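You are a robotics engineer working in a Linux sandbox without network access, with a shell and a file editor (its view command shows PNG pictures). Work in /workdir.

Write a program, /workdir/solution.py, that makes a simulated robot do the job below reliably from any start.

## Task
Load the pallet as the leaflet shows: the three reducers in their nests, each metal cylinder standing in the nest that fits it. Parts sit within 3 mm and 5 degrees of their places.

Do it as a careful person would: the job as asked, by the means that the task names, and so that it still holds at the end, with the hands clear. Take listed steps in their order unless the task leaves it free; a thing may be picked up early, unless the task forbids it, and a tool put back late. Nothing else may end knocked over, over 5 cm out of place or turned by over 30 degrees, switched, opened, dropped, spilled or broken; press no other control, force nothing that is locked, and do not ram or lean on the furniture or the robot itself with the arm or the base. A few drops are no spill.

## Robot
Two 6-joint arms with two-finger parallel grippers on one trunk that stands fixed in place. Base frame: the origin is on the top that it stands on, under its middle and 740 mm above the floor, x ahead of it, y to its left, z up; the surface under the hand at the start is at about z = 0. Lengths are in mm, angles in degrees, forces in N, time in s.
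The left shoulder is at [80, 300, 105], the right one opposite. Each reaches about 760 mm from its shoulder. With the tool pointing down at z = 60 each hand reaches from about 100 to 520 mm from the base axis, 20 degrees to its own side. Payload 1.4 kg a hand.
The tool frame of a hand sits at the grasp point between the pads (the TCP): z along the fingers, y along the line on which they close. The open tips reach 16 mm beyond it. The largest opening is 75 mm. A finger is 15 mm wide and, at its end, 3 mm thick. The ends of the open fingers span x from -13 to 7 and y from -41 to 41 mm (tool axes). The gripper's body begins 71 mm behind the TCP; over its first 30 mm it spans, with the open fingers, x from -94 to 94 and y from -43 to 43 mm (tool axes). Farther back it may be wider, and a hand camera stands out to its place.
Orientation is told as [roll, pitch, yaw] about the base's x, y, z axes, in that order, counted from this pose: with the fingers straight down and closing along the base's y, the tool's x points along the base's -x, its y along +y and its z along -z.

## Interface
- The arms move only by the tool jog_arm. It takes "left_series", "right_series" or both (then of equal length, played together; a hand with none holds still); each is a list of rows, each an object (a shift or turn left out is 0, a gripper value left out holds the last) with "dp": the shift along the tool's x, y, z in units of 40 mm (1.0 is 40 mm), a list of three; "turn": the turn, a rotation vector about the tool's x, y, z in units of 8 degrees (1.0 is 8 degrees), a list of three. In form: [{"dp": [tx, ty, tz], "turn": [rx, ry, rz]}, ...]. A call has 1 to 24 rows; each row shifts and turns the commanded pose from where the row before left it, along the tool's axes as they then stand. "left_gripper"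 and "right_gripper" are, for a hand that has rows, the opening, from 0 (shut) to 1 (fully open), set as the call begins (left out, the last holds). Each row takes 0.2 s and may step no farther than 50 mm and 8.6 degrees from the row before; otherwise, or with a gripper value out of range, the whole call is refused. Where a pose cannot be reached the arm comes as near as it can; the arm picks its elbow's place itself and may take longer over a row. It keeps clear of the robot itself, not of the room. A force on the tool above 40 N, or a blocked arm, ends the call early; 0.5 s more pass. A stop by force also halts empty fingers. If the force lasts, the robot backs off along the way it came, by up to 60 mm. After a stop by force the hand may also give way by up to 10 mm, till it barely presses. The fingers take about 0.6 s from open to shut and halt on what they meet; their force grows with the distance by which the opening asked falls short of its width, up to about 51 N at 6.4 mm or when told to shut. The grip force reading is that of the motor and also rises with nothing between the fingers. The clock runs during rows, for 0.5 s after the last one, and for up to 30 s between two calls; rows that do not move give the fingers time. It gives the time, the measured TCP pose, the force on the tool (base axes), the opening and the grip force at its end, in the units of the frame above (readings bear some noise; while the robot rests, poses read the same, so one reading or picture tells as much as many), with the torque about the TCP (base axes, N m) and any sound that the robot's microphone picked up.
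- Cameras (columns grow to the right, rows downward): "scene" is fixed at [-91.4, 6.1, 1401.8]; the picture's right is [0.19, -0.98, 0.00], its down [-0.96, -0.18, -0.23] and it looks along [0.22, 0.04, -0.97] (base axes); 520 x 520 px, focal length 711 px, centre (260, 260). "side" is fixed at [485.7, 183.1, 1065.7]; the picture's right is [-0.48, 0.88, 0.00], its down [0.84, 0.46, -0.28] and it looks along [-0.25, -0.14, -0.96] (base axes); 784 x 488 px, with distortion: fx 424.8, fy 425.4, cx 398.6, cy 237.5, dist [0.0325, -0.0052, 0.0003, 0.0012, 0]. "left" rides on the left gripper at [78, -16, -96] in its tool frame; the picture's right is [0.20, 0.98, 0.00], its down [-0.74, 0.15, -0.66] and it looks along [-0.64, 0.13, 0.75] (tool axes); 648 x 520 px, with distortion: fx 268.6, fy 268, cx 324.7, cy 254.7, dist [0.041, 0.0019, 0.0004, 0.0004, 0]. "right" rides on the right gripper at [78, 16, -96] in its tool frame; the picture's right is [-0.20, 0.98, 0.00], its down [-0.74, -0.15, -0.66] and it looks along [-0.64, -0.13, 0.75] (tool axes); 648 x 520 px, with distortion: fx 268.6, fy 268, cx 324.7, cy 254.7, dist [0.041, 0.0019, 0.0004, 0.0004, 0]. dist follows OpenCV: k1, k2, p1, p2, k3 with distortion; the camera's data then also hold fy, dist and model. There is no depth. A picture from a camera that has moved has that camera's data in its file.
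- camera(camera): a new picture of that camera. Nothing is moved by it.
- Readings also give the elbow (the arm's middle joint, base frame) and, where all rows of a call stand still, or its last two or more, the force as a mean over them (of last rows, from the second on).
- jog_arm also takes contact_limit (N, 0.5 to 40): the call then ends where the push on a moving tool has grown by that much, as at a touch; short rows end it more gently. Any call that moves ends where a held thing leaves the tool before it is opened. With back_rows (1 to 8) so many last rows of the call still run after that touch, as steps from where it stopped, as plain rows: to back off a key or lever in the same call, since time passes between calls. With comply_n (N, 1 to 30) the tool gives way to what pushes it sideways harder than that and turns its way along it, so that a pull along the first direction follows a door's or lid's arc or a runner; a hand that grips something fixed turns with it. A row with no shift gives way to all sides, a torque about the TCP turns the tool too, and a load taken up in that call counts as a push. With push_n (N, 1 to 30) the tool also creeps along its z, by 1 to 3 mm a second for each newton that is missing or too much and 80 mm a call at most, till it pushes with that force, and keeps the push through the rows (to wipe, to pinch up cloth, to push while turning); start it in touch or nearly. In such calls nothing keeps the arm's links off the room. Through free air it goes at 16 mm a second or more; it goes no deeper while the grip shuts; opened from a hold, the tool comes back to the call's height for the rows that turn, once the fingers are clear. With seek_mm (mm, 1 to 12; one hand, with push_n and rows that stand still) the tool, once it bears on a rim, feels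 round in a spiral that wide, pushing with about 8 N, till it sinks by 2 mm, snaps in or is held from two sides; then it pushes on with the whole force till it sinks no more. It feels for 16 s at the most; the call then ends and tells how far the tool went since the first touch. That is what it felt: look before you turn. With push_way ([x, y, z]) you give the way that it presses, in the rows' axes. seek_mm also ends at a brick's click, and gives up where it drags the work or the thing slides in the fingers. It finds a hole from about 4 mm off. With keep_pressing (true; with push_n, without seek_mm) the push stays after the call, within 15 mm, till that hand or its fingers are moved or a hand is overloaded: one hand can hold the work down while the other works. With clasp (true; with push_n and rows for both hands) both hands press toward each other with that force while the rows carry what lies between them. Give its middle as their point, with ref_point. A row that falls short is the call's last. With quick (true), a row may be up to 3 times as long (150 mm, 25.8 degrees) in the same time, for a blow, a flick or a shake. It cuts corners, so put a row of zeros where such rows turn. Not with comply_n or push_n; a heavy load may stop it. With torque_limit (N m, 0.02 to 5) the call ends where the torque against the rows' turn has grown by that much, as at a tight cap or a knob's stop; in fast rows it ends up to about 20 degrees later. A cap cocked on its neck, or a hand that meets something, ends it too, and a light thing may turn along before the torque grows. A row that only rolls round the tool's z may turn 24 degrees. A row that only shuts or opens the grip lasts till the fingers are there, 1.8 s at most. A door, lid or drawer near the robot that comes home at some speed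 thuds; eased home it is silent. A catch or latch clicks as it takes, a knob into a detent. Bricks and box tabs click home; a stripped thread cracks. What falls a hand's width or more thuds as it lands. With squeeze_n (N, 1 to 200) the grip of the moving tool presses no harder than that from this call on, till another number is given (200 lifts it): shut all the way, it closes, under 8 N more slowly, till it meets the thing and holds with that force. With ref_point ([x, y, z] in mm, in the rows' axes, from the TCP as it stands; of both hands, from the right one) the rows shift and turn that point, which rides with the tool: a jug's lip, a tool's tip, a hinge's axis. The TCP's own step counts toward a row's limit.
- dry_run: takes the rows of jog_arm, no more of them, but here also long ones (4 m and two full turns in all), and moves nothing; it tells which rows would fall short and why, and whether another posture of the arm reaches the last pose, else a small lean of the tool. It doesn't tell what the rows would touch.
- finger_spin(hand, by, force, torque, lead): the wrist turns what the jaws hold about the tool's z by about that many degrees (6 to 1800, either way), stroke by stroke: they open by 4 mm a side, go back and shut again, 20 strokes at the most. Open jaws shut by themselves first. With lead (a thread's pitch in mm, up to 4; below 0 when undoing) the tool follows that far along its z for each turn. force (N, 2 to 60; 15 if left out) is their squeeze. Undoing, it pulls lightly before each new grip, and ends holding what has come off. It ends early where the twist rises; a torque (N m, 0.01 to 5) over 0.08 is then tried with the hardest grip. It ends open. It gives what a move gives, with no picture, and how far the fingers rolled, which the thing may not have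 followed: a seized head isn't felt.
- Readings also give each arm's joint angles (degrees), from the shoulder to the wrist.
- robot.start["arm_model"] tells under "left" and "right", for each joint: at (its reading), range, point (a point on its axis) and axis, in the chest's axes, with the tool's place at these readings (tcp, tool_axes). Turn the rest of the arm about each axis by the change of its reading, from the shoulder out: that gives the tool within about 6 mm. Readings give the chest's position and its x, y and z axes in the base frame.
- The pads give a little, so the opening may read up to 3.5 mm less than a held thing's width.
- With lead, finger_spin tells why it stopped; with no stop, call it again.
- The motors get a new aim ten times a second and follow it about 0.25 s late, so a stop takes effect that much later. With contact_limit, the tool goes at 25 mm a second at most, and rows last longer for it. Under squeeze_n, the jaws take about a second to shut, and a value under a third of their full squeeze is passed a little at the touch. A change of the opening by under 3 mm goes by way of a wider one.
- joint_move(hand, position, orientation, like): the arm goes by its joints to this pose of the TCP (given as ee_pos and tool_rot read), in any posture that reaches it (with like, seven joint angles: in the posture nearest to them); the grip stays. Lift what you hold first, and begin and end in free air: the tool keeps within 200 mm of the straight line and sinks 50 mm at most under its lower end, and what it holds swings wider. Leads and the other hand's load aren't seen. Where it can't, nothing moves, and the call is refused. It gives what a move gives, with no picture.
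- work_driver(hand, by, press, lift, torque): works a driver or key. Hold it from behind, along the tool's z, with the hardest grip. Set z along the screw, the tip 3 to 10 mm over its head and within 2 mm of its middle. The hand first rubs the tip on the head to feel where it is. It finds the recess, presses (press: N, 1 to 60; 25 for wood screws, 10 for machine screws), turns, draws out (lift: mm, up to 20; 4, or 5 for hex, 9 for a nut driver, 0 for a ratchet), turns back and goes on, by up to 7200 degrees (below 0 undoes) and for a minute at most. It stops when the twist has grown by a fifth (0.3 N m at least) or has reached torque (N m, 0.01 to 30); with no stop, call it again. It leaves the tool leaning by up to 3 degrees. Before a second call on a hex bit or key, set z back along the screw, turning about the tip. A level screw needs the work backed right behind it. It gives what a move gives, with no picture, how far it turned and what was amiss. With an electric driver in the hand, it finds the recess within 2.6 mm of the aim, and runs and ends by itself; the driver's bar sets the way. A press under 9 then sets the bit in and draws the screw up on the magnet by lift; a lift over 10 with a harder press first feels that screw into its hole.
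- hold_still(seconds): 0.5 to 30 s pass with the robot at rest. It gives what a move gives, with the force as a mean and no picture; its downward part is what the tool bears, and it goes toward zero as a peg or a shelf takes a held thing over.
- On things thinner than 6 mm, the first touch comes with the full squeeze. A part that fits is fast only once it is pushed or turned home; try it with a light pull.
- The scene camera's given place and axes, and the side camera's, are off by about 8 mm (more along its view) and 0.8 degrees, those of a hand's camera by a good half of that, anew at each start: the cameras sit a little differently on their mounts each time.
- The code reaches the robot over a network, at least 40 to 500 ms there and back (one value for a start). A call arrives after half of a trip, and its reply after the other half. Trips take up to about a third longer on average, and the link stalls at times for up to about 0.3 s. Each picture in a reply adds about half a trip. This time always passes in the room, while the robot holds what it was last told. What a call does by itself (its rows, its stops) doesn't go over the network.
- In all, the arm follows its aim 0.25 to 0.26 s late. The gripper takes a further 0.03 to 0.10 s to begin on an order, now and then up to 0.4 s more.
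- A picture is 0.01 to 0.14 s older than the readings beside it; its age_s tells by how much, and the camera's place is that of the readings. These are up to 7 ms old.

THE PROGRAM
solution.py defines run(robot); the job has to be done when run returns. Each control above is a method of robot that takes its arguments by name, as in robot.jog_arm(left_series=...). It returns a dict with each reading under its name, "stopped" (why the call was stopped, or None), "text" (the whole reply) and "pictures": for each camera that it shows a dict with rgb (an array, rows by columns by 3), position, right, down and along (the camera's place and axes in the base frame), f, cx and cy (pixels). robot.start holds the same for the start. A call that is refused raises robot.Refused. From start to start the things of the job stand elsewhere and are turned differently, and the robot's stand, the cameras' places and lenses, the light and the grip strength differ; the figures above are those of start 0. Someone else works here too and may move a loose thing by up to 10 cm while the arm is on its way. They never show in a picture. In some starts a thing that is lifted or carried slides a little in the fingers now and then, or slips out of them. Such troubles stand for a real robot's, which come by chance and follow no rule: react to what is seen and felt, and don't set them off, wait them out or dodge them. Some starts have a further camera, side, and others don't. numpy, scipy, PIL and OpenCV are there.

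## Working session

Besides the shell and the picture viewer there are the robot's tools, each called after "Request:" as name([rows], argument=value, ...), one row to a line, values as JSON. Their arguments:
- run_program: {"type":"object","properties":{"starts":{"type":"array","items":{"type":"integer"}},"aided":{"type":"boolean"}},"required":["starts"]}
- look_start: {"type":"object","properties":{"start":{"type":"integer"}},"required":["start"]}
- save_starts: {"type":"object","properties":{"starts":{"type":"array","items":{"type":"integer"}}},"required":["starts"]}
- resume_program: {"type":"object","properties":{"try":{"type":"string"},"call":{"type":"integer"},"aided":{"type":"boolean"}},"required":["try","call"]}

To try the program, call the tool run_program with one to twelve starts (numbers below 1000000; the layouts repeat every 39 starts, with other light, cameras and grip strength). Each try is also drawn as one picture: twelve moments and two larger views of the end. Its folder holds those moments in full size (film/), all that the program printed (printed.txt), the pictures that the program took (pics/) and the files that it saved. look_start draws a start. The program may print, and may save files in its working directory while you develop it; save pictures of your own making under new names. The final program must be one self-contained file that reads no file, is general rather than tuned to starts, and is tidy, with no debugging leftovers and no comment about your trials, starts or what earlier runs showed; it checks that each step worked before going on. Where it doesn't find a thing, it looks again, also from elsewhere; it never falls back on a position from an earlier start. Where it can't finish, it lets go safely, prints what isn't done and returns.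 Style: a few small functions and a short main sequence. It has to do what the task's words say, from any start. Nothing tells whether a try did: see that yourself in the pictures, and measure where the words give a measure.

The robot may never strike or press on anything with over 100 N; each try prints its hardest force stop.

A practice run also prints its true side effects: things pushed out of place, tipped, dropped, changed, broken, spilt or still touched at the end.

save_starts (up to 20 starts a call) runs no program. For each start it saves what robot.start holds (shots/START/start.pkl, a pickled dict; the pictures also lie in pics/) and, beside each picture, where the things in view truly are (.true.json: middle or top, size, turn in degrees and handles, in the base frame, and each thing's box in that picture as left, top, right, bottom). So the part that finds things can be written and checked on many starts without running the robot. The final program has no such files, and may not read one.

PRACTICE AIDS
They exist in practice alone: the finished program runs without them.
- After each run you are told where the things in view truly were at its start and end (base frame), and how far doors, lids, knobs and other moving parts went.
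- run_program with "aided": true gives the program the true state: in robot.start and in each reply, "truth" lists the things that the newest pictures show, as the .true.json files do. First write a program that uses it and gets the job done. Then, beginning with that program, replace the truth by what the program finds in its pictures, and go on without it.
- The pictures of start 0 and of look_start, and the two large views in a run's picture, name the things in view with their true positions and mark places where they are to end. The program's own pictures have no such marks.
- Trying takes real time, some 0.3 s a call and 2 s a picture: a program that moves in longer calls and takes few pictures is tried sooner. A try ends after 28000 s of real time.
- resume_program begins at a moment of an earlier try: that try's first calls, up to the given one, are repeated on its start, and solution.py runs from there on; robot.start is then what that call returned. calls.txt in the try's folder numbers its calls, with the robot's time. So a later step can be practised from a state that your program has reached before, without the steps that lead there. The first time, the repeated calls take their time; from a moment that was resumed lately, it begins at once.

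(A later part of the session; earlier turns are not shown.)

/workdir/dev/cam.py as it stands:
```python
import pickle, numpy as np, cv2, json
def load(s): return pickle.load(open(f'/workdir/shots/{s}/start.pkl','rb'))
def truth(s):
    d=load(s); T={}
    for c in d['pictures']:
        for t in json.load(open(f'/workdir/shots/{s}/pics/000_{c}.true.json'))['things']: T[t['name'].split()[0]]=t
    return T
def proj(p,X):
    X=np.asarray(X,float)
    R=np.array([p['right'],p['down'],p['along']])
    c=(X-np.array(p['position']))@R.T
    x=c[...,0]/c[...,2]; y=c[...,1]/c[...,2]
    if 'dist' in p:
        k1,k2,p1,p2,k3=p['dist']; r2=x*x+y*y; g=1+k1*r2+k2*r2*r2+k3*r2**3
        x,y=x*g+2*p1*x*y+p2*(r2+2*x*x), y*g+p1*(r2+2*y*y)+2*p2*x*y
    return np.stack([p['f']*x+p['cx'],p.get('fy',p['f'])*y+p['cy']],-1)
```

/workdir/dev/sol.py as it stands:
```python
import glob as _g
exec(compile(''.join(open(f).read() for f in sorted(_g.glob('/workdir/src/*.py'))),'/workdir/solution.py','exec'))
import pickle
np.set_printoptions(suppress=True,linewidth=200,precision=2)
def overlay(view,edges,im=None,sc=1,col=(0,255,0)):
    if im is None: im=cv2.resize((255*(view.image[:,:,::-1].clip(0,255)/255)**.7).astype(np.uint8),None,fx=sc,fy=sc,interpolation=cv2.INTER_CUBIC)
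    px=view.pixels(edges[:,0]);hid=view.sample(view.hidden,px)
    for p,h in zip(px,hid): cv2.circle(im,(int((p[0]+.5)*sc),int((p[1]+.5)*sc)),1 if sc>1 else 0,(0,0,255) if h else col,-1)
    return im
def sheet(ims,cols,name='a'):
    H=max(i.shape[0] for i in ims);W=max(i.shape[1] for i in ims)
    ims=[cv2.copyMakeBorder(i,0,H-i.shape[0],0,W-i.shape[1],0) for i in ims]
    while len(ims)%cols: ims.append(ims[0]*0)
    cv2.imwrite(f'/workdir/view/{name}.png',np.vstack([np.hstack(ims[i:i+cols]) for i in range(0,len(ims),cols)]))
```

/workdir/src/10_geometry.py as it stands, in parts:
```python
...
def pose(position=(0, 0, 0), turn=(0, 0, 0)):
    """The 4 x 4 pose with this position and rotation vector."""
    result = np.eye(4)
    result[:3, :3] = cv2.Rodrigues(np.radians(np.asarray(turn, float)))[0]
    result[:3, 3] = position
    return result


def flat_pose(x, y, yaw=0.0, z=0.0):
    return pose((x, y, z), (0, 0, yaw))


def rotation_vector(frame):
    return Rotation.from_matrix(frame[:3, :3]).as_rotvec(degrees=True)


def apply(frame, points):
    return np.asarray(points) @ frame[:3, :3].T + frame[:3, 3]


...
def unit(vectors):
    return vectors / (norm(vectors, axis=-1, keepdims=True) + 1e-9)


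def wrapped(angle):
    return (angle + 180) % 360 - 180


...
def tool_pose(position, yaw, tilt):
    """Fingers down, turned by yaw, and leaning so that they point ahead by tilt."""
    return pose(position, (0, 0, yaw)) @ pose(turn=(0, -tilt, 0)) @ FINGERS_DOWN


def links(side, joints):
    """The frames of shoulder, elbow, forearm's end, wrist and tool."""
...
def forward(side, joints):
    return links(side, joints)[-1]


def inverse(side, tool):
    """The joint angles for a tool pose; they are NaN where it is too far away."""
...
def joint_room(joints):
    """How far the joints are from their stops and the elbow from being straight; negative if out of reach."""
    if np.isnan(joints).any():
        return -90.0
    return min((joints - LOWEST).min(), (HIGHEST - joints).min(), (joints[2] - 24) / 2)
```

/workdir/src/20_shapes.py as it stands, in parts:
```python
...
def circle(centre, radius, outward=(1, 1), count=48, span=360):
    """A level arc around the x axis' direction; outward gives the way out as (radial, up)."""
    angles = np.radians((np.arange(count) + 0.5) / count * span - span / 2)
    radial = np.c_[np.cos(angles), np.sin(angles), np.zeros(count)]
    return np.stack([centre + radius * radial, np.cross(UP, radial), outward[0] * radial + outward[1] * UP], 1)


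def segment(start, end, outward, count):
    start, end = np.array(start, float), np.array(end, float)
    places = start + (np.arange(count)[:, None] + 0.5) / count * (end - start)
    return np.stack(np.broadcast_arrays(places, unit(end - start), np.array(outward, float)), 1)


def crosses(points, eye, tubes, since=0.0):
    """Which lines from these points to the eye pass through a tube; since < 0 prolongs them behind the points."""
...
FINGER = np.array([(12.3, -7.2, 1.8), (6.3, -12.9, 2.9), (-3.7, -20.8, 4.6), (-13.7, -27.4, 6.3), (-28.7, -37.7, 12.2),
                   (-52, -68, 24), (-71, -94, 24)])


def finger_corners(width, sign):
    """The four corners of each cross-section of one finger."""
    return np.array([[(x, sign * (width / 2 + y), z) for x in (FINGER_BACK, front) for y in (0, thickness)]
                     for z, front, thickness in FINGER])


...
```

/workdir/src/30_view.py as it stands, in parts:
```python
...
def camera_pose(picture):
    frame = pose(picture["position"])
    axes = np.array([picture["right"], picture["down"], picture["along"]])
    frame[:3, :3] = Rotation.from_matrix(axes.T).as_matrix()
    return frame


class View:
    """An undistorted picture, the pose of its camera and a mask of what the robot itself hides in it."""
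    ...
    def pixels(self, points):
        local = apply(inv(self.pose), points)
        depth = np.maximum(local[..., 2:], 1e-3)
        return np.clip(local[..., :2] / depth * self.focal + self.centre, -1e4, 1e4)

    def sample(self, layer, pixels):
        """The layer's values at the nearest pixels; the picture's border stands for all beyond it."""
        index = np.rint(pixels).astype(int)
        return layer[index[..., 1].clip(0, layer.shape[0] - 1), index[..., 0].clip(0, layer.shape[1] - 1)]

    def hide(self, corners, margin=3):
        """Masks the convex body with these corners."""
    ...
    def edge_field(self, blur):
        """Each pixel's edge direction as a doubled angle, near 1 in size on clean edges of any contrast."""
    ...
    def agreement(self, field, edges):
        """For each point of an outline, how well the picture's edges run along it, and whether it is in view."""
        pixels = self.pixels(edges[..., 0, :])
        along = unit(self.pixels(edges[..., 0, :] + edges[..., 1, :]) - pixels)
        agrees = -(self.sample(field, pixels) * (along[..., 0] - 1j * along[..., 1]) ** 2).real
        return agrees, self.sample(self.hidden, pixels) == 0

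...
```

View /workdir/view/b.png

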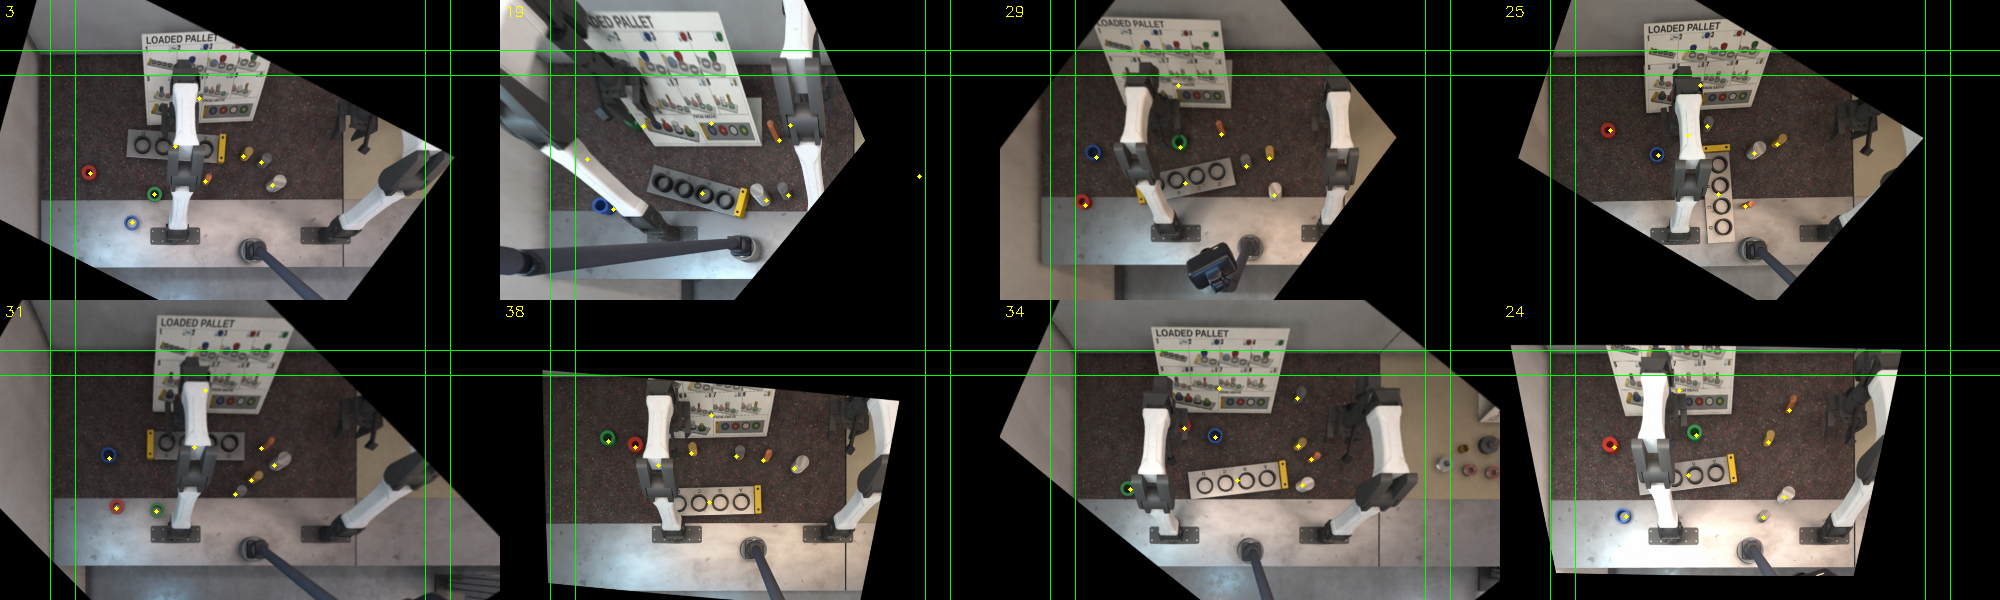

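View /workdir/view/a.png

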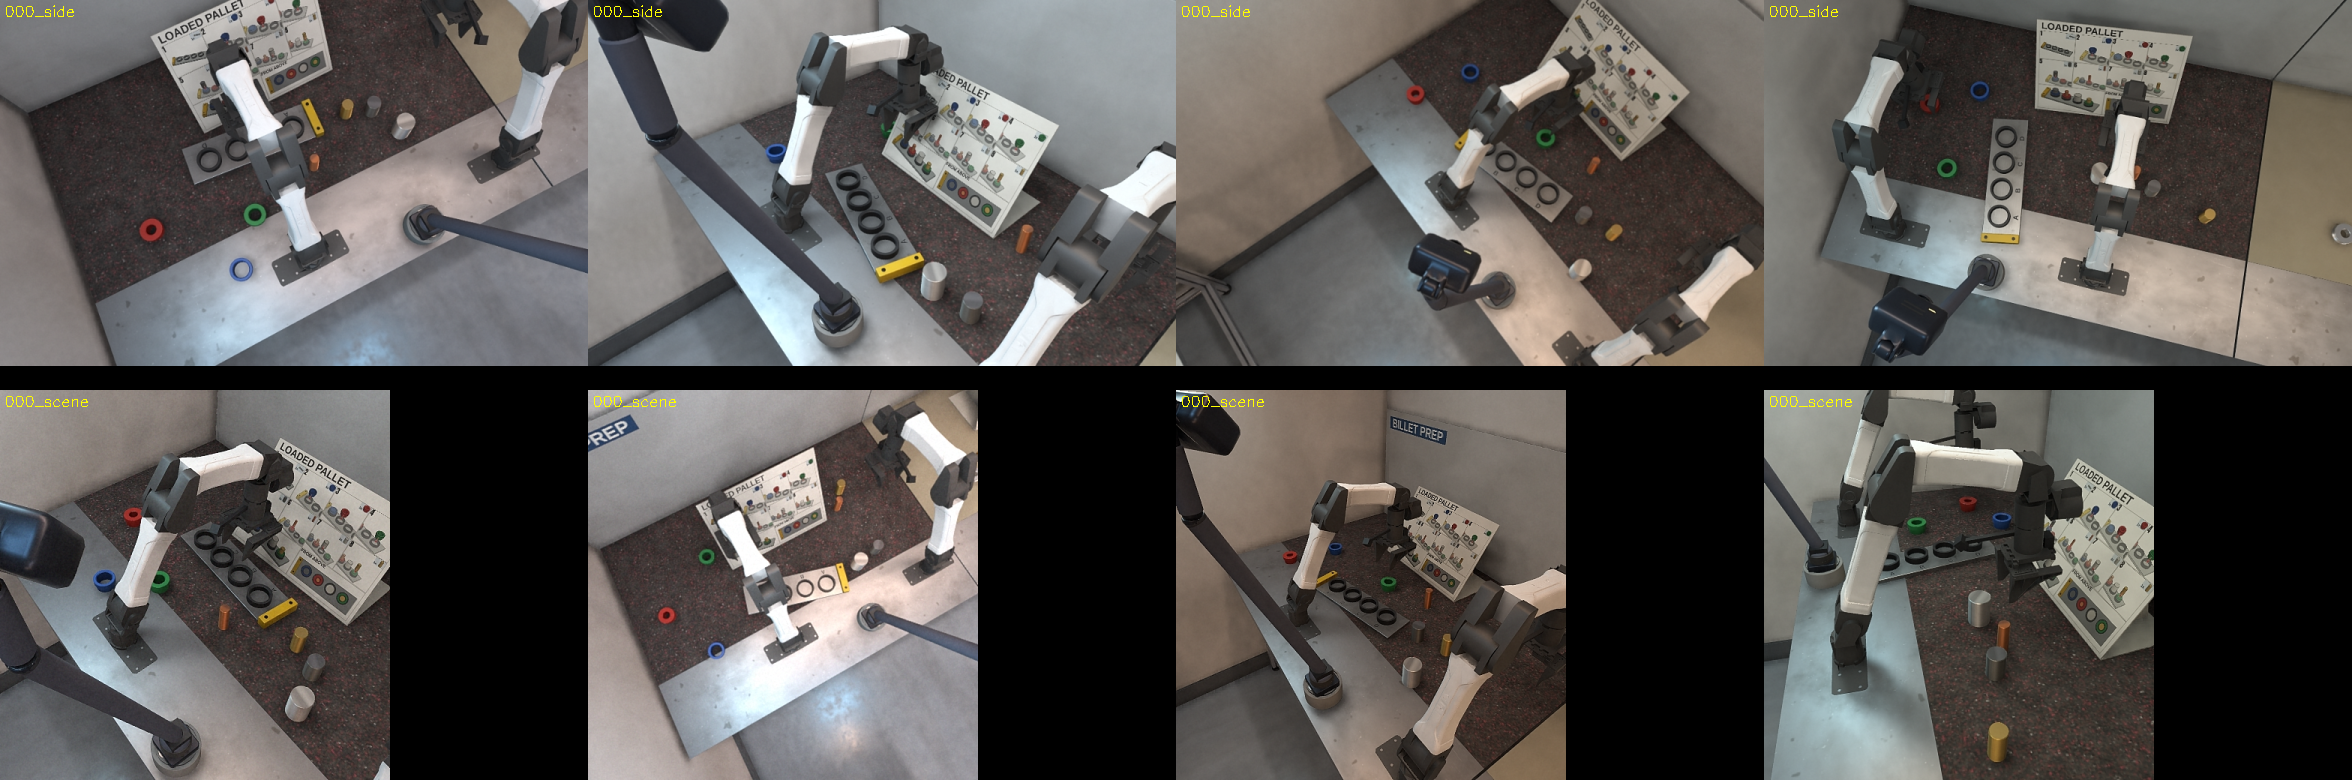

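```bash
cd /workdir
cat > src/40_finding.py <<'EOF'
# ---------------------------------------------------------------- finding things on the table

CELL = 5.0
TABLE = np.stack(np.meshgrid(np.arange(-60, 760, CELL), np.arange(-800, 800, CELL), 0, indexing="ij"), -1)[:, :, 0]


def sketch(radius, bottom, top, bore):
    """The main edges of an upright round thing for an eye on its +x side."""
    edges = [circle((0, 0, top), radius, count=16), circle((0, 0, bottom), radius, count=8, span=160)]
    edges += [segment((0, y, bottom), (0, y, top), UP, int(top - bottom) // 10) for y in (-radius, radius)]
    return np.concatenate(edges + [circle((0, 0, top), bore, count=12)] * (bore > 0))


def facing(view, spots, vectors):
    """Copies of these vectors, one for each spot, turned so that their x points to the camera."""
    x, y = unit(view.eye[:2] - spots[:, :2]).T
    turns = np.array([[x, y, 0 * x], [-y, x, 0 * x], [0 * x, 0 * x, 1 + 0 * x]], np.float32)
    return np.moveaxis(np.tensordot(vectors.astype(np.float32), turns, 1), -1, 0)


def edge_score(view, edges, spots):
    """How well the picture shows this sketch at each spot, from 0 to 1."""
    edges = facing(view, spots, edges[:, :2])
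    edges[:, :, 0] += spots[:, None]
    agrees, seen = view.agreement(view.edge_field(1.0), edges)
    return np.maximum(agrees.sum(1) / np.maximum(seen.sum(1), 0.7 * seen.shape[1]), 0)


def coloured(view, hue):
    """Which pixels have a clear colour within this range of hues, or none if the range is None."""
    shade, saturation, _ = cv2.split(cv2.cvtColor(view.image + 5, cv2.COLOR_RGB2HSV))
    if hue is None:
        return saturation < 0.3
    return ((shade - hue[0]) % 360 < hue[1] - hue[0]) & (saturation > 0.35)


def guess_pallet(view):
    """The place where a picture best shows four nests in a row with the yellow bar at their end, and how well."""
    rings = np.zeros(TABLE.shape[:2], np.float32)
    seen = view.sample(view.hidden, view.pixels(TABLE + NEST_TOP * UP)) == 0
    rings[seen] = edge_score(view, sketch(NEST_RADIUS, PLATE_TOP, NEST_TOP, NEST_BORE + 1), TABLE[seen])
    rings = maximum_filter(rings, 3)
    yellow = view.sample(coloured(view, (35, 60)) & (view.hidden == 0), view.pixels(TABLE + BAR_TOP * UP))
    yellow = cv2.blur(maximum_filter(yellow.astype(np.float32), 3), (3, 3))
    bar = [(BAR_WIDTH / 2 - PLATE_LENGTH / 2, y, BAR_TOP) for y in (-40, 0, 40)]
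    guesses = []
    for yaw in range(0, 360, 3):
        score = sum(np.roll(layer, -np.rint(shift[:2] / CELL).astype(int), (0, 1))
                    for layer, points in ((rings, list(NESTS.values())), (yellow / 6, bar))
                    for shift in apply(flat_pose(0, 0, yaw), points))
        guesses.append((score.max(), *TABLE.reshape(-1, 3)[score.argmax(), :2], yaw))
    score, *place = max(guesses)
    return flat_pose(*place), score


EOF
cat > dev/t_pallet.py <<'EOF'
from sol import *
from cam import load,truth
import time
for s in range(39):
    d=load(s);t=truth(s)['loading'];out=''
    for c in ('scene','side'):
        v=View(d['pictures'][c]);t0=time.time();F,sc=guess_pallet(v);t1=time.time()
        f=v.fit(pallet_outline,F,[10,10,3,.5,.5,3],reaches=(4,3,2,2),signed=True)
        e=norm(f.frame[:2,3]-t['centre'][:2]);a=wrapped(rotation_vector(f.frame)[2]-t['yaw'])
        out+=f' {c} {sc:.2f} sh {f.share:.2f} n {f.count:3d} err {e:4.0f} {a:5.1f} {"BAD" if e>45 or abs(a)>5 else "   "}'
    print(s,out,f'{t1-t0:.1f}s')
EOF
cd dev && python3 t_pallet.py
```

```text
0  scene 3.82 sh 0.97 n 469 err   28   0.9     side 3.54 sh 0.81 n 406 err   25 -179.5 BAD 0.4s
1  scene 3.29 sh 0.74 n 347 err   19  -0.0     side 4.22 sh 0.99 n 476 err   12   0.4     0.3s
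2  scene 3.64 sh 0.97 n 427 err   24  -0.1     side 3.26 sh 0.82 n 427 err   24 -180.0 BAD 0.2s
3  scene 3.63 sh 0.95 n 432 err   12  -0.0     side 2.64 sh 0.66 n 321 err    2   0.1     0.3s
4  scene 3.46 sh 0.89 n 355 err   35   0.3     side 4.23 sh 1.00 n 483 err   11   0.1     0.3s
5  scene 2.25 sh 0.65 n 259 err   11   0.5     side 4.22 sh 0.99 n 474 err   16   0.3     0.3s
6  scene 3.91 sh 0.99 n 454 err   16   0.8     side 3.38 sh 0.83 n 288 err   17   0.5     0.2s
7  scene 4.07 sh 0.98 n 467 err    5   0.1     side 4.28 sh 0.99 n 498 err   20   0.4     0.3s
8  scene 3.95 sh 1.00 n 461 err   20  -0.2     side 3.63 sh 0.91 n 433 err   11   0.2     0.3s
9  scene 2.23 sh 0.58 n 237 err   18  -0.5     side 4.22 sh 1.00 n 522 err   10   0.1     0.3s
10  scene 4.07 sh 1.00 n 472 err   19  -0.4     side 4.27 sh 1.00 n 490 err    5  -0.3     0.3s
11  scene 3.86 sh 1.00 n 458 err    5  -0.3     side 4.18 sh 0.98 n 477 err    8  -0.2     0.3s
12  scene 2.78 sh 0.68 n 308 err   17 179.5 BAD side 2.20 sh 0.63 n 212 err   22  -0.5     0.3s
13  scene 4.26 sh 1.00 n 490 err   29  -0.2     side 4.10 sh 0.42 n 194 err    6   0.6     0.2s
14  scene 3.86 sh 0.97 n 443 err   30   0.0     side 4.24 sh 0.99 n 485 err    5  -0.0     0.4s
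15  scene 4.04 sh 1.00 n 467 err   12  -1.1     side 4.29 sh 1.00 n 487 err   11  -0.1     0.3s
16  scene 3.89 sh 1.00 n 456 err   29  -0.9     side 4.08 sh 0.99 n 517 err    6  -0.7     0.3s
17  scene 3.66 sh 0.98 n 442 err   27  -0.2     side 3.96 sh 0.96 n 480 err    5   0.6     0.3s
18  scene 3.97 sh 1.00 n 459 err   23   0.0     side 4.27 sh 0.99 n 531 err   12   0.1     0.3s
19  scene 2.79 sh 0.68 n 335 err   23   1.0     side 3.82 sh 0.98 n 442 err   18   0.5     0.2s
20  scene 3.63 sh 0.93 n 397 err   20   0.8     side 4.30 sh 0.98 n 483 err   12   0.3     0.3s
21  scene 3.69 sh 0.94 n 413 err    7  -0.4     side 2.79 sh 0.61 n 292 err    3  -0.1     0.3s
22  scene 3.97 sh 0.98 n 496 err   31   0.1     side 3.36 sh 0.83 n 319 err   37   1.1     0.3s
23  scene 2.64 sh 0.66 n 307 err   11  -0.4     side 4.26 sh 1.00 n 508 err    8  -1.0     0.3s
24  scene 3.93 sh 0.99 n 486 err   14  -0.1     side 3.02 sh 0.36 n 176 err    9  -5.7 BAD 0.3s
25  scene 3.84 sh 0.99 n 455 err   13   0.0     side 4.15 sh 0.97 n 480 err    3   1.0     0.3s
26  scene 2.77 sh 0.70 n 318 err   29  -0.2     side 4.18 sh 0.95 n 467 err    6  -0.4     0.4s
27  scene 3.39 sh 0.81 n 348 err   36   0.0     side 4.25 sh 0.98 n 470 err    6  -0.2     0.3s
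28  scene 3.48 sh 0.93 n 405 err   28  -0.2     side 3.49 sh 0.83 n 396 err    7   0.0     0.2s
29  scene 3.37 sh 0.89 n 390 err   17   0.4     side 3.12 sh 0.81 n 386 err   13  -0.0     0.2s
30  scene 3.73 sh 0.98 n 447 err   26   0.9     side 4.25 sh 0.99 n 488 err   14   0.4     0.2s
31  scene 3.62 sh 0.96 n 435 err   21   0.5     side 2.43 sh 0.68 n 324 err   10   0.4     0.3s
32  scene 2.30 sh 0.47 n 201 err   10   0.2     side 3.88 sh 1.00 n 478 err    7   0.7     0.3s
33  scene 3.21 sh 0.79 n 376 err   28 -179.6 BAD side 3.73 sh 0.96 n 463 err    6  -0.7     0.2s
34  scene 2.58 sh 0.35 n 161 err   23  -5.6 BAD side 4.27 sh 0.99 n 502 err    3  -0.4     0.3s
35  scene 3.73 sh 0.98 n 452 err    5  -1.0     side 3.36 sh 0.88 n 468 err   10  -0.1     0.2s
36  scene 2.27 sh 0.53 n 213 err   22   1.0     side 4.14 sh 1.00 n 473 err   15  -0.2     0.3s
37  scene 3.76 sh 0.92 n 418 err   27  -0.4     side 4.27 sh 1.00 n 585 err    9   0.0     0.3s
38  scene 3.84 sh 0.98 n 449 err   12   0.5     side 3.89 sh 0.88 n 446 err    9   0.4     0.2s
```

```bash
cd /workdir && cat > src/50_arm.py <<'EOF'
# ---------------------------------------------------------------- moving an arm

FRICTION = np.array([0.45, 1.25, 1.2, 1.35, 1.2, 1.2])    # how far each joint trails its command
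ROW_SHIFT, ROW_TURN, OPEN = 30.0, 5.5, 75.0


class Trouble(Exception):
    """A step did not go as it should."""


class Arm:
    """One arm. Joint angles here are the true ones, that is the readings plus their calibrated offsets."""

    def __init__(self, robot, side):
        self.robot, self.side = robot, side
        self.offsets = np.zeros(6)
        self.lag = np.array([-FRICTION, FRICTION])    # command minus reading, after moving down and up
        self.read(robot.start)
        self.command = forward(side, self.readings)
        self.given_mount = inv(self.command) @ camera_pose(robot.start["pictures"][side])
        self.mount = self.given_mount

    @property
    def joints(self):
        return self.readings + self.offsets

    @property
    def tool(self):
        return forward(self.side, self.joints)

    def read(self, reply):
        tool = pose(reply[self.side + "_ee_pos"])
        tool[:3, :3] = Rotation.from_euler("xyz", reply[self.side + "_tool_rot"], degrees=True).as_matrix()
        self.readings = inverse(self.side, tool @ FINGERS_DOWN)
        self.opening = reply[self.side + "_grip_width"]

    def jog(self, commands, **options):
        """Commands these joint readings, one for each row."""
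        for first in range(0, len(commands), 24):
            rows = []
            for joints in commands[first:first + 24]:
                tool = forward(self.side, joints)
                step, self.command = inv(self.command) @ tool, tool
                rows.append({"dp": (step[:3, 3] / 40).tolist(), "turn": (rotation_vector(step) / 8).tolist()})
            reply = self.robot.jog_arm(**{self.side + "_series": rows}, **options)
            self.read(reply)
            if reply["stopped"]:
                raise Trouble(f"the {self.side} arm was stopped: {reply['stopped']}")

    def move(self, joints, pace=1.0):
        """Goes to these joint angles, leading each joint by its lag, and learns the lags from where it arrives."""
        start, goal = self.readings, joints - self.offsets
        way = goal - start
        rising, moving, each = (way > 0).astype(int), np.tanh(abs(way) / 0.1), np.arange(6)
        rest = self.lag.mean(0)
        lead = rest + (self.lag[rising, each] - rest) * moving
        steps = [inv(forward(self.side, start + way * t)) @ forward(self.side, start + way * (t + 0.1))
                 for t in (0, 0.45, 0.9)]
        length = 10 * max(max(norm(step[:3, 3]) / ROW_SHIFT, norm(rotation_vector(step)) / ROW_TURN) for step in steps)
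        shares = np.linspace(0, 1, int(length / pace) + 3)[1:]
        self.jog([start + lead + way * share for share in shares] + [goal + lead, goal + rest])
        miss = (goal - self.readings) * moving
        self.lag[rising, each] += 0.9 * miss
        self.lag[1 - rising, each] += 0.3 * miss * (abs(way) > 0.5)

    def look(self):
        picture = self.robot.camera(camera=self.side)["pictures"][self.side]
        self.readings = inverse(self.side, camera_pose(picture) @ inv(self.given_mount))
        return HandView(picture, self)


class HandView(View):
    def __init__(self, picture, arm):
        super().__init__(picture)
        self.arm, self.readings, self.opening, self.border = arm, arm.readings, arm.opening, self.hidden
        self.update()

    def update(self):
        """Places the camera, and masks the gripper, by the arm's present calibration."""
        self.tool = forward(self.arm.side, self.readings + self.arm.offsets)
        self.pose, self.hidden = self.tool @ self.arm.mount, self.border.copy()
        for sign in (-1, 1):
            corners = apply(self.tool, finger_corners(self.opening, sign))
            for section in range(len(corners) - 1):
                self.hide(corners[section:section + 2])
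        self.hide(apply(self.tool, GRIPPER_BODY))


EOF
cat >> src/20_shapes.py <<'EOF'
EOF
python3 - <<'EOF'
import re
p='/workdir/src/20_shapes.py';s=open(p).read()
s=s.replace("""                   (-52, -68, 24), (-71, -94, 24)])
""","""                   (-52, -68, 24), (-71, -94, 24)])
GRIPPER_BODY = np.array([(x, y, z) for x in (-60, 12) for y in (-52, 52) for z in (-62, -110)])
""")
open(p,'w').write(s)
EOF
cat > dev/t_mask.py <<'EOF'
from sol import *
from cam import load,truth
class R: pass
ims=[]
for s in (0,7):
  for side in SIDES:
    r=R();r.start=load(s);a=Arm(r,side);v=HandView(r.start['pictures'][side],a)
    im=overlay(v,np.zeros((0,3,3)));im[v.hidden>0]=im[v.hidden>0]*.7+(0,70,0);ims.append(im)
sheet(ims,2)
for tilt in (-10,0,10,20):
    print(tilt,[(z,[r for r in range(100,520,10) if joint_room(inverse('left',tool_pose((60+r,300,z),0,tilt)))>4][::1][-1:]) for z in (150,175,200,225,250)])
EOF
cd dev && python3 t_mask.py
```

```text
-10 [(150, []), (175, []), (200, []), (225, []), (250, [])]
0 [(150, [300]), (175, []), (200, []), (225, []), (250, [])]
10 [(150, [410]), (175, [370]), (200, [280]), (225, []), (250, [])]
20 [(150, [480]), (175, [460]), (200, [430]), (225, [380]), (250, [])]
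```

View /workdir/view/a.png

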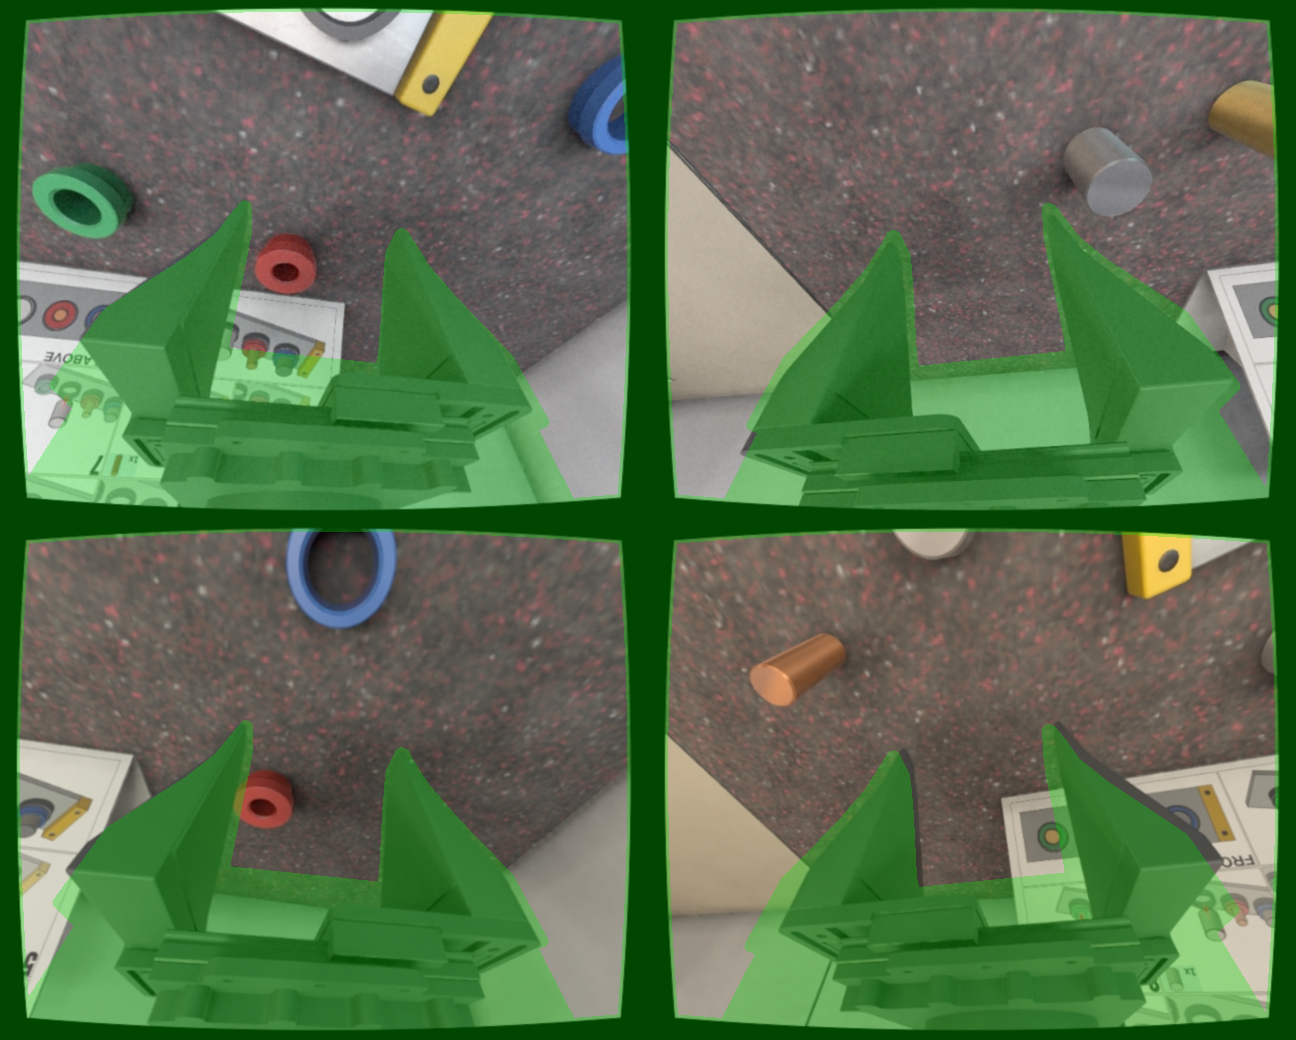

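```bash
cd /workdir && sed -i 's/for x in (-60, 12) for y in (-52, 52) for z in (-62, -110)/for x in (-60, 10) for y in (-48, 48) for z in (-68, -110)/' src/20_shapes.py && cat > dev/t_cover.py <<'EOF'
from sol import *
from cam import load,truth
import copy,itertools
class R: pass
r=R();r.start=load(0);a=Arm(r,'left');v=HandView(r.start['pictures']['left'],a)
def lookout(swing,reach,tilt,roll):
    q=inverse('left',tool_pose((60+reach,300,125+2.5*tilt),0,tilt));q[0]=swing;q[5]=roll;return q
G=TABLE[::3,::3];b=np.array([60,300,0])
rr=norm(G-b,axis=2);want=(rr<600)&(rr>95)&(G[...,0]>20)&(G[...,1]>-60)&(G[...,1]<720)&(G[...,0]<640)&(norm(G,axis=2)>90)
C=[]
for c in itertools.product((-10,0,20,40,60),(150,230,310),(8,24),range(-105,106,15)):
    q=lookout(*c)
    if joint_room(q)<5:continue
    T=forward('left',q);P=apply(T,np.r_[finger_corners(75,1).reshape(-1,3),finger_corners(75,-1).reshape(-1,3),[(95,-16,-96)]]);W=links('left',q)[3][:3,3]
    if P[:,1].max()>430 or W[1]>360 or (P[:,0]-.52*P[:,2]).max()>350:continue
    w=copy.copy(v);w.pose=T@a.mount
    ok=np.ones(G.shape[:2],bool)
    for o in ((25,0,0),(-25,0,0),(0,25,0),(0,-25,0),(0,0,60)): ok&=w.sample(w.hidden,w.pixels(G+o))==0
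    ok&=~crosses(G.reshape(-1,3)+(0,0,20),w.eye,[(60,300,0,70,0,200)]).reshape(ok.shape)
    d=norm(G-w.eye,axis=2);C.append((c,ok*np.clip((620-d)/250,0,1),P[:,2].min()))
print(len(C))
tot=np.zeros(G.shape[:2]);ims=[]
for k in range(10):
    c,m,z=max(C,key=lambda e:(1-np.exp(-1.5*(tot+e[1])))[want].sum());tot+=m;print(c,round(z),lookout(*c),(tot[want]<.3).mean().round(3),(tot[want]<1).mean().round(3))
    ims.append(cv2.resize(np.dstack([m*255,np.clip(tot*80,0,255),want*(tot<.3)*255]).astype(np.uint8)[::-1,::-1],None,fx=4,fy=4,interpolation=0))
sheet(ims,4)
EOF
cd dev && python3 t_cover.py
```

```text
380
(0, 150, 24, 30) 165 [  0.   -36.45 115.6   76.86  90.    30.  ] 0.595 0.873
(40, 230, 24, 90) 176 [ 40.   -19.95 107.77  68.18  90.    90.  ] 0.387 0.666
(-10, 310, 24, 0) 171 [-10.    -3.04  94.48  64.55  90.     0.  ] 0.233 0.506
(-10, 150, 8, 45) 130 [-10.   -24.23 118.1   78.13  90.    45.  ] 0.148 0.417
(60, 150, 24, 105) 180 [ 60.   -36.45 115.6   76.86  90.   105.  ] 0.076 0.329
(-10, 150, 24, 30) 165 [-10.   -36.45 115.6   76.86  90.    30.  ] 0.045 0.258
(-10, 230, 24, 15) 167 [-10.   -19.95 107.77  68.18  90.    15.  ] 0.025 0.21
(40, 150, 24, -90) 176 [ 40.   -36.45 115.6   76.86  90.   -90.  ] 0.018 0.168
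(-10, 150, 8, 30) 130 [-10.   -24.23 118.1   78.13  90.    30.  ] 0.014 0.128
(-10, 230, 24, 90) 176 [-10.   -19.95 107.77  68.18  90.    90.  ] 0.007 0.108
```

View /workdir/view/a.png

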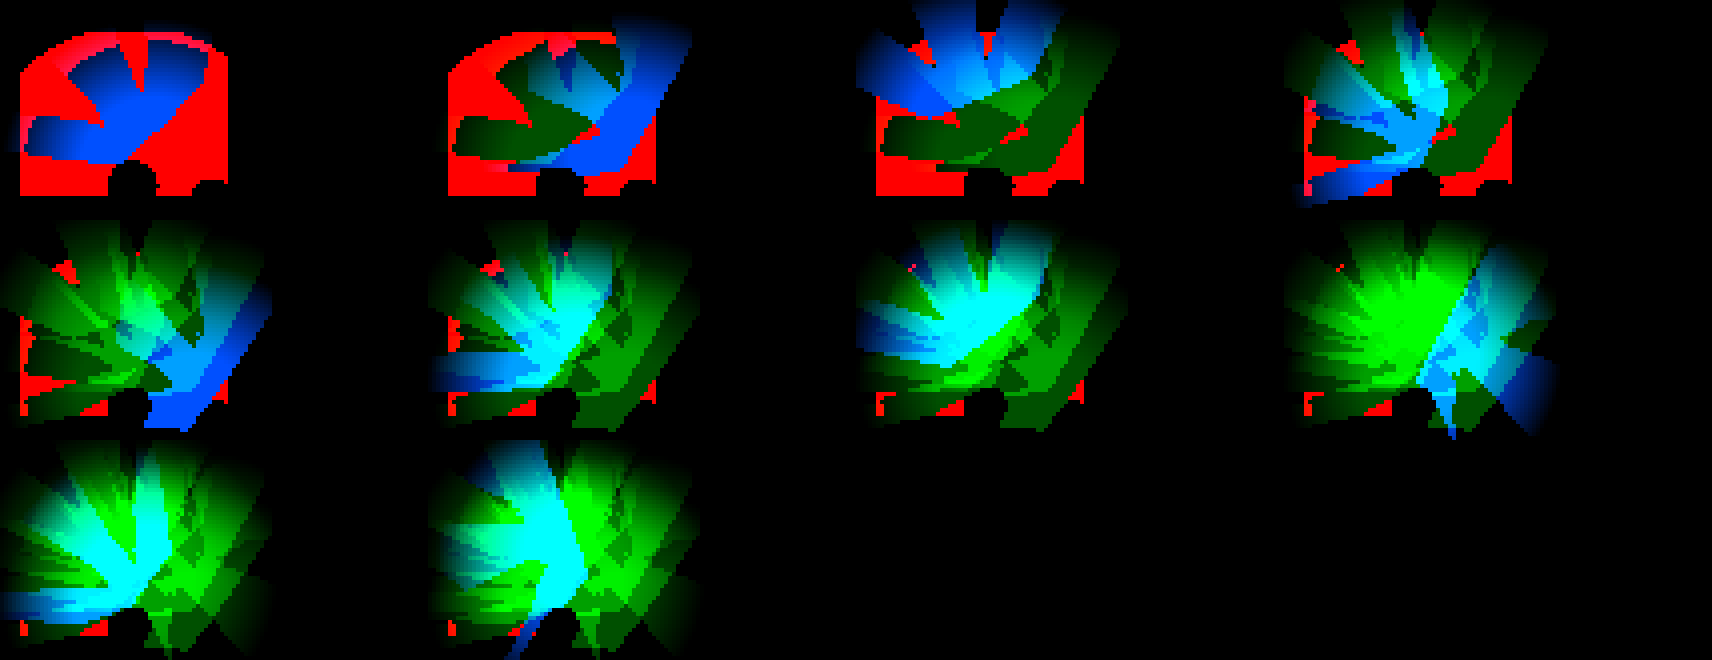

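```bash
cd /workdir/dev && cat > t_cover.py <<'EOF'
from sol import *
from cam import load,truth
import copy,itertools
class R: pass
r=R();r.start=load(0);a=Arm(r,'left');v=HandView(r.start['pictures']['left'],a)
G=TABLE[::3,::3];b=np.array([60,300,0]);G=np.stack(np.meshgrid(np.arange(0,660,15.),np.arange(-720,721,15.),0,indexing='ij'),-1)[:,:,0]
rr=norm(G-b,axis=2);want=(rr<590)&(rr>95)&(G[...,0]>20)&(G[...,1]>=0)&(G[...,1]<700)&(norm(G,axis=2)>90)
SH=[(-35,110,82),(-20,105,80),(-3,94,76),(-35,95,78),(-15,85,76)]
for s in SH:T=forward('left',np.r_[0,s,90,0]);print(s,T[:3,3],180-sum(s))
C=[]
for j1,s,j5,j6 in itertools.product((-10,10,30,50,70),SH,(60,75,90,105,120),range(-105,106,15)):
    q=np.r_[j1,s,j5,j6]
    T=forward('left',q);P=apply(T,np.r_[finger_corners(75,1).reshape(-1,3),finger_corners(75,-1).reshape(-1,3),[(95,-16,-96)]]);W=links('left',q)[3][:3,3]
    if P[:,1].max()>435 or W[1]>360 or (P[:,0]-.52*P[:,2]).max()>350 or P[:,2].min()<125 or norm(P[:,:2],axis=1).min()<110 or norm(P[:,:2]-(60,300),axis=1).min()<70:continue
    w=copy.copy(v);w.pose=T@a.mount
    ok=np.ones(G.shape[:2],bool)
    for o in ((25,0,0),(-25,0,0),(0,25,0),(0,-25,0),(0,0,60)): ok&=w.sample(w.hidden,w.pixels(G+o))==0
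    ok&=~crosses(G.reshape(-1,3)+(0,0,20),w.eye,[(60,300,0,60,0,200),(60,-300,0,60,0,200),(0,0,0,50,0,400)]).reshape(ok.shape)
    d=norm(G-w.eye,axis=2);m=ok*np.clip((650-d)/250,0,1);C.append((q,m+m[:,::-1],P[:,2].min(),m))
print(len(C))
sel=[];N=8
def val(t):return (1-np.exp(-1.2*t[want])).sum()
for it in range(N*4):
    if len(sel)==N:sel.pop(0)
    tot=sum(e[1] for e in sel)+0*G[...,0];sel.append(max(C,key=lambda e:val(tot+e[1])))
tot=sum(e[1] for e in sel);ims=[]
sel.sort(key=lambda e:(e[0][0],e[0][5]))
for e in sel:
    print(e[0],round(e[2]));ims.append(cv2.resize(np.dstack([e[3]*255,np.clip(tot*60,0,255),want*(tot<.9)*255]).astype(np.uint8)[::-1,::-1],None,fx=4,fy=4,interpolation=0))
print((tot[want]<.3).mean(),(tot[want]<1).mean(),(tot[want]<1.8).mean())
sheet(ims,4)
EOF
python3 t_cover.py
```

```text
(-35, 110, 82) [203.09 300.   204.23] 23
(-20, 105, 80) [248.24 300.   190.7 ] 15
(-3, 94, 76) [323.38 300.   180.31] 13
(-35, 95, 78) [238.85 300.   287.7 ] 42
(-15, 85, 76) [319.27 300.   276.36] 34
1328
[-10  -3  94  76  75   0] 163
[-10 -35 110  82 120  60] 197
[-10 -20 105  80 120  75] 181
[-10 -20 105  80 105  75] 173
[-10 -35 110  82  60 105] 242
[-10 -35 110  82  90 105] 199
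[-10  -3  94  76  60 105] 217
[ 10 -20 105  80  75  60] 186
0.0 0.015072463768115942 0.13681159420289854
```

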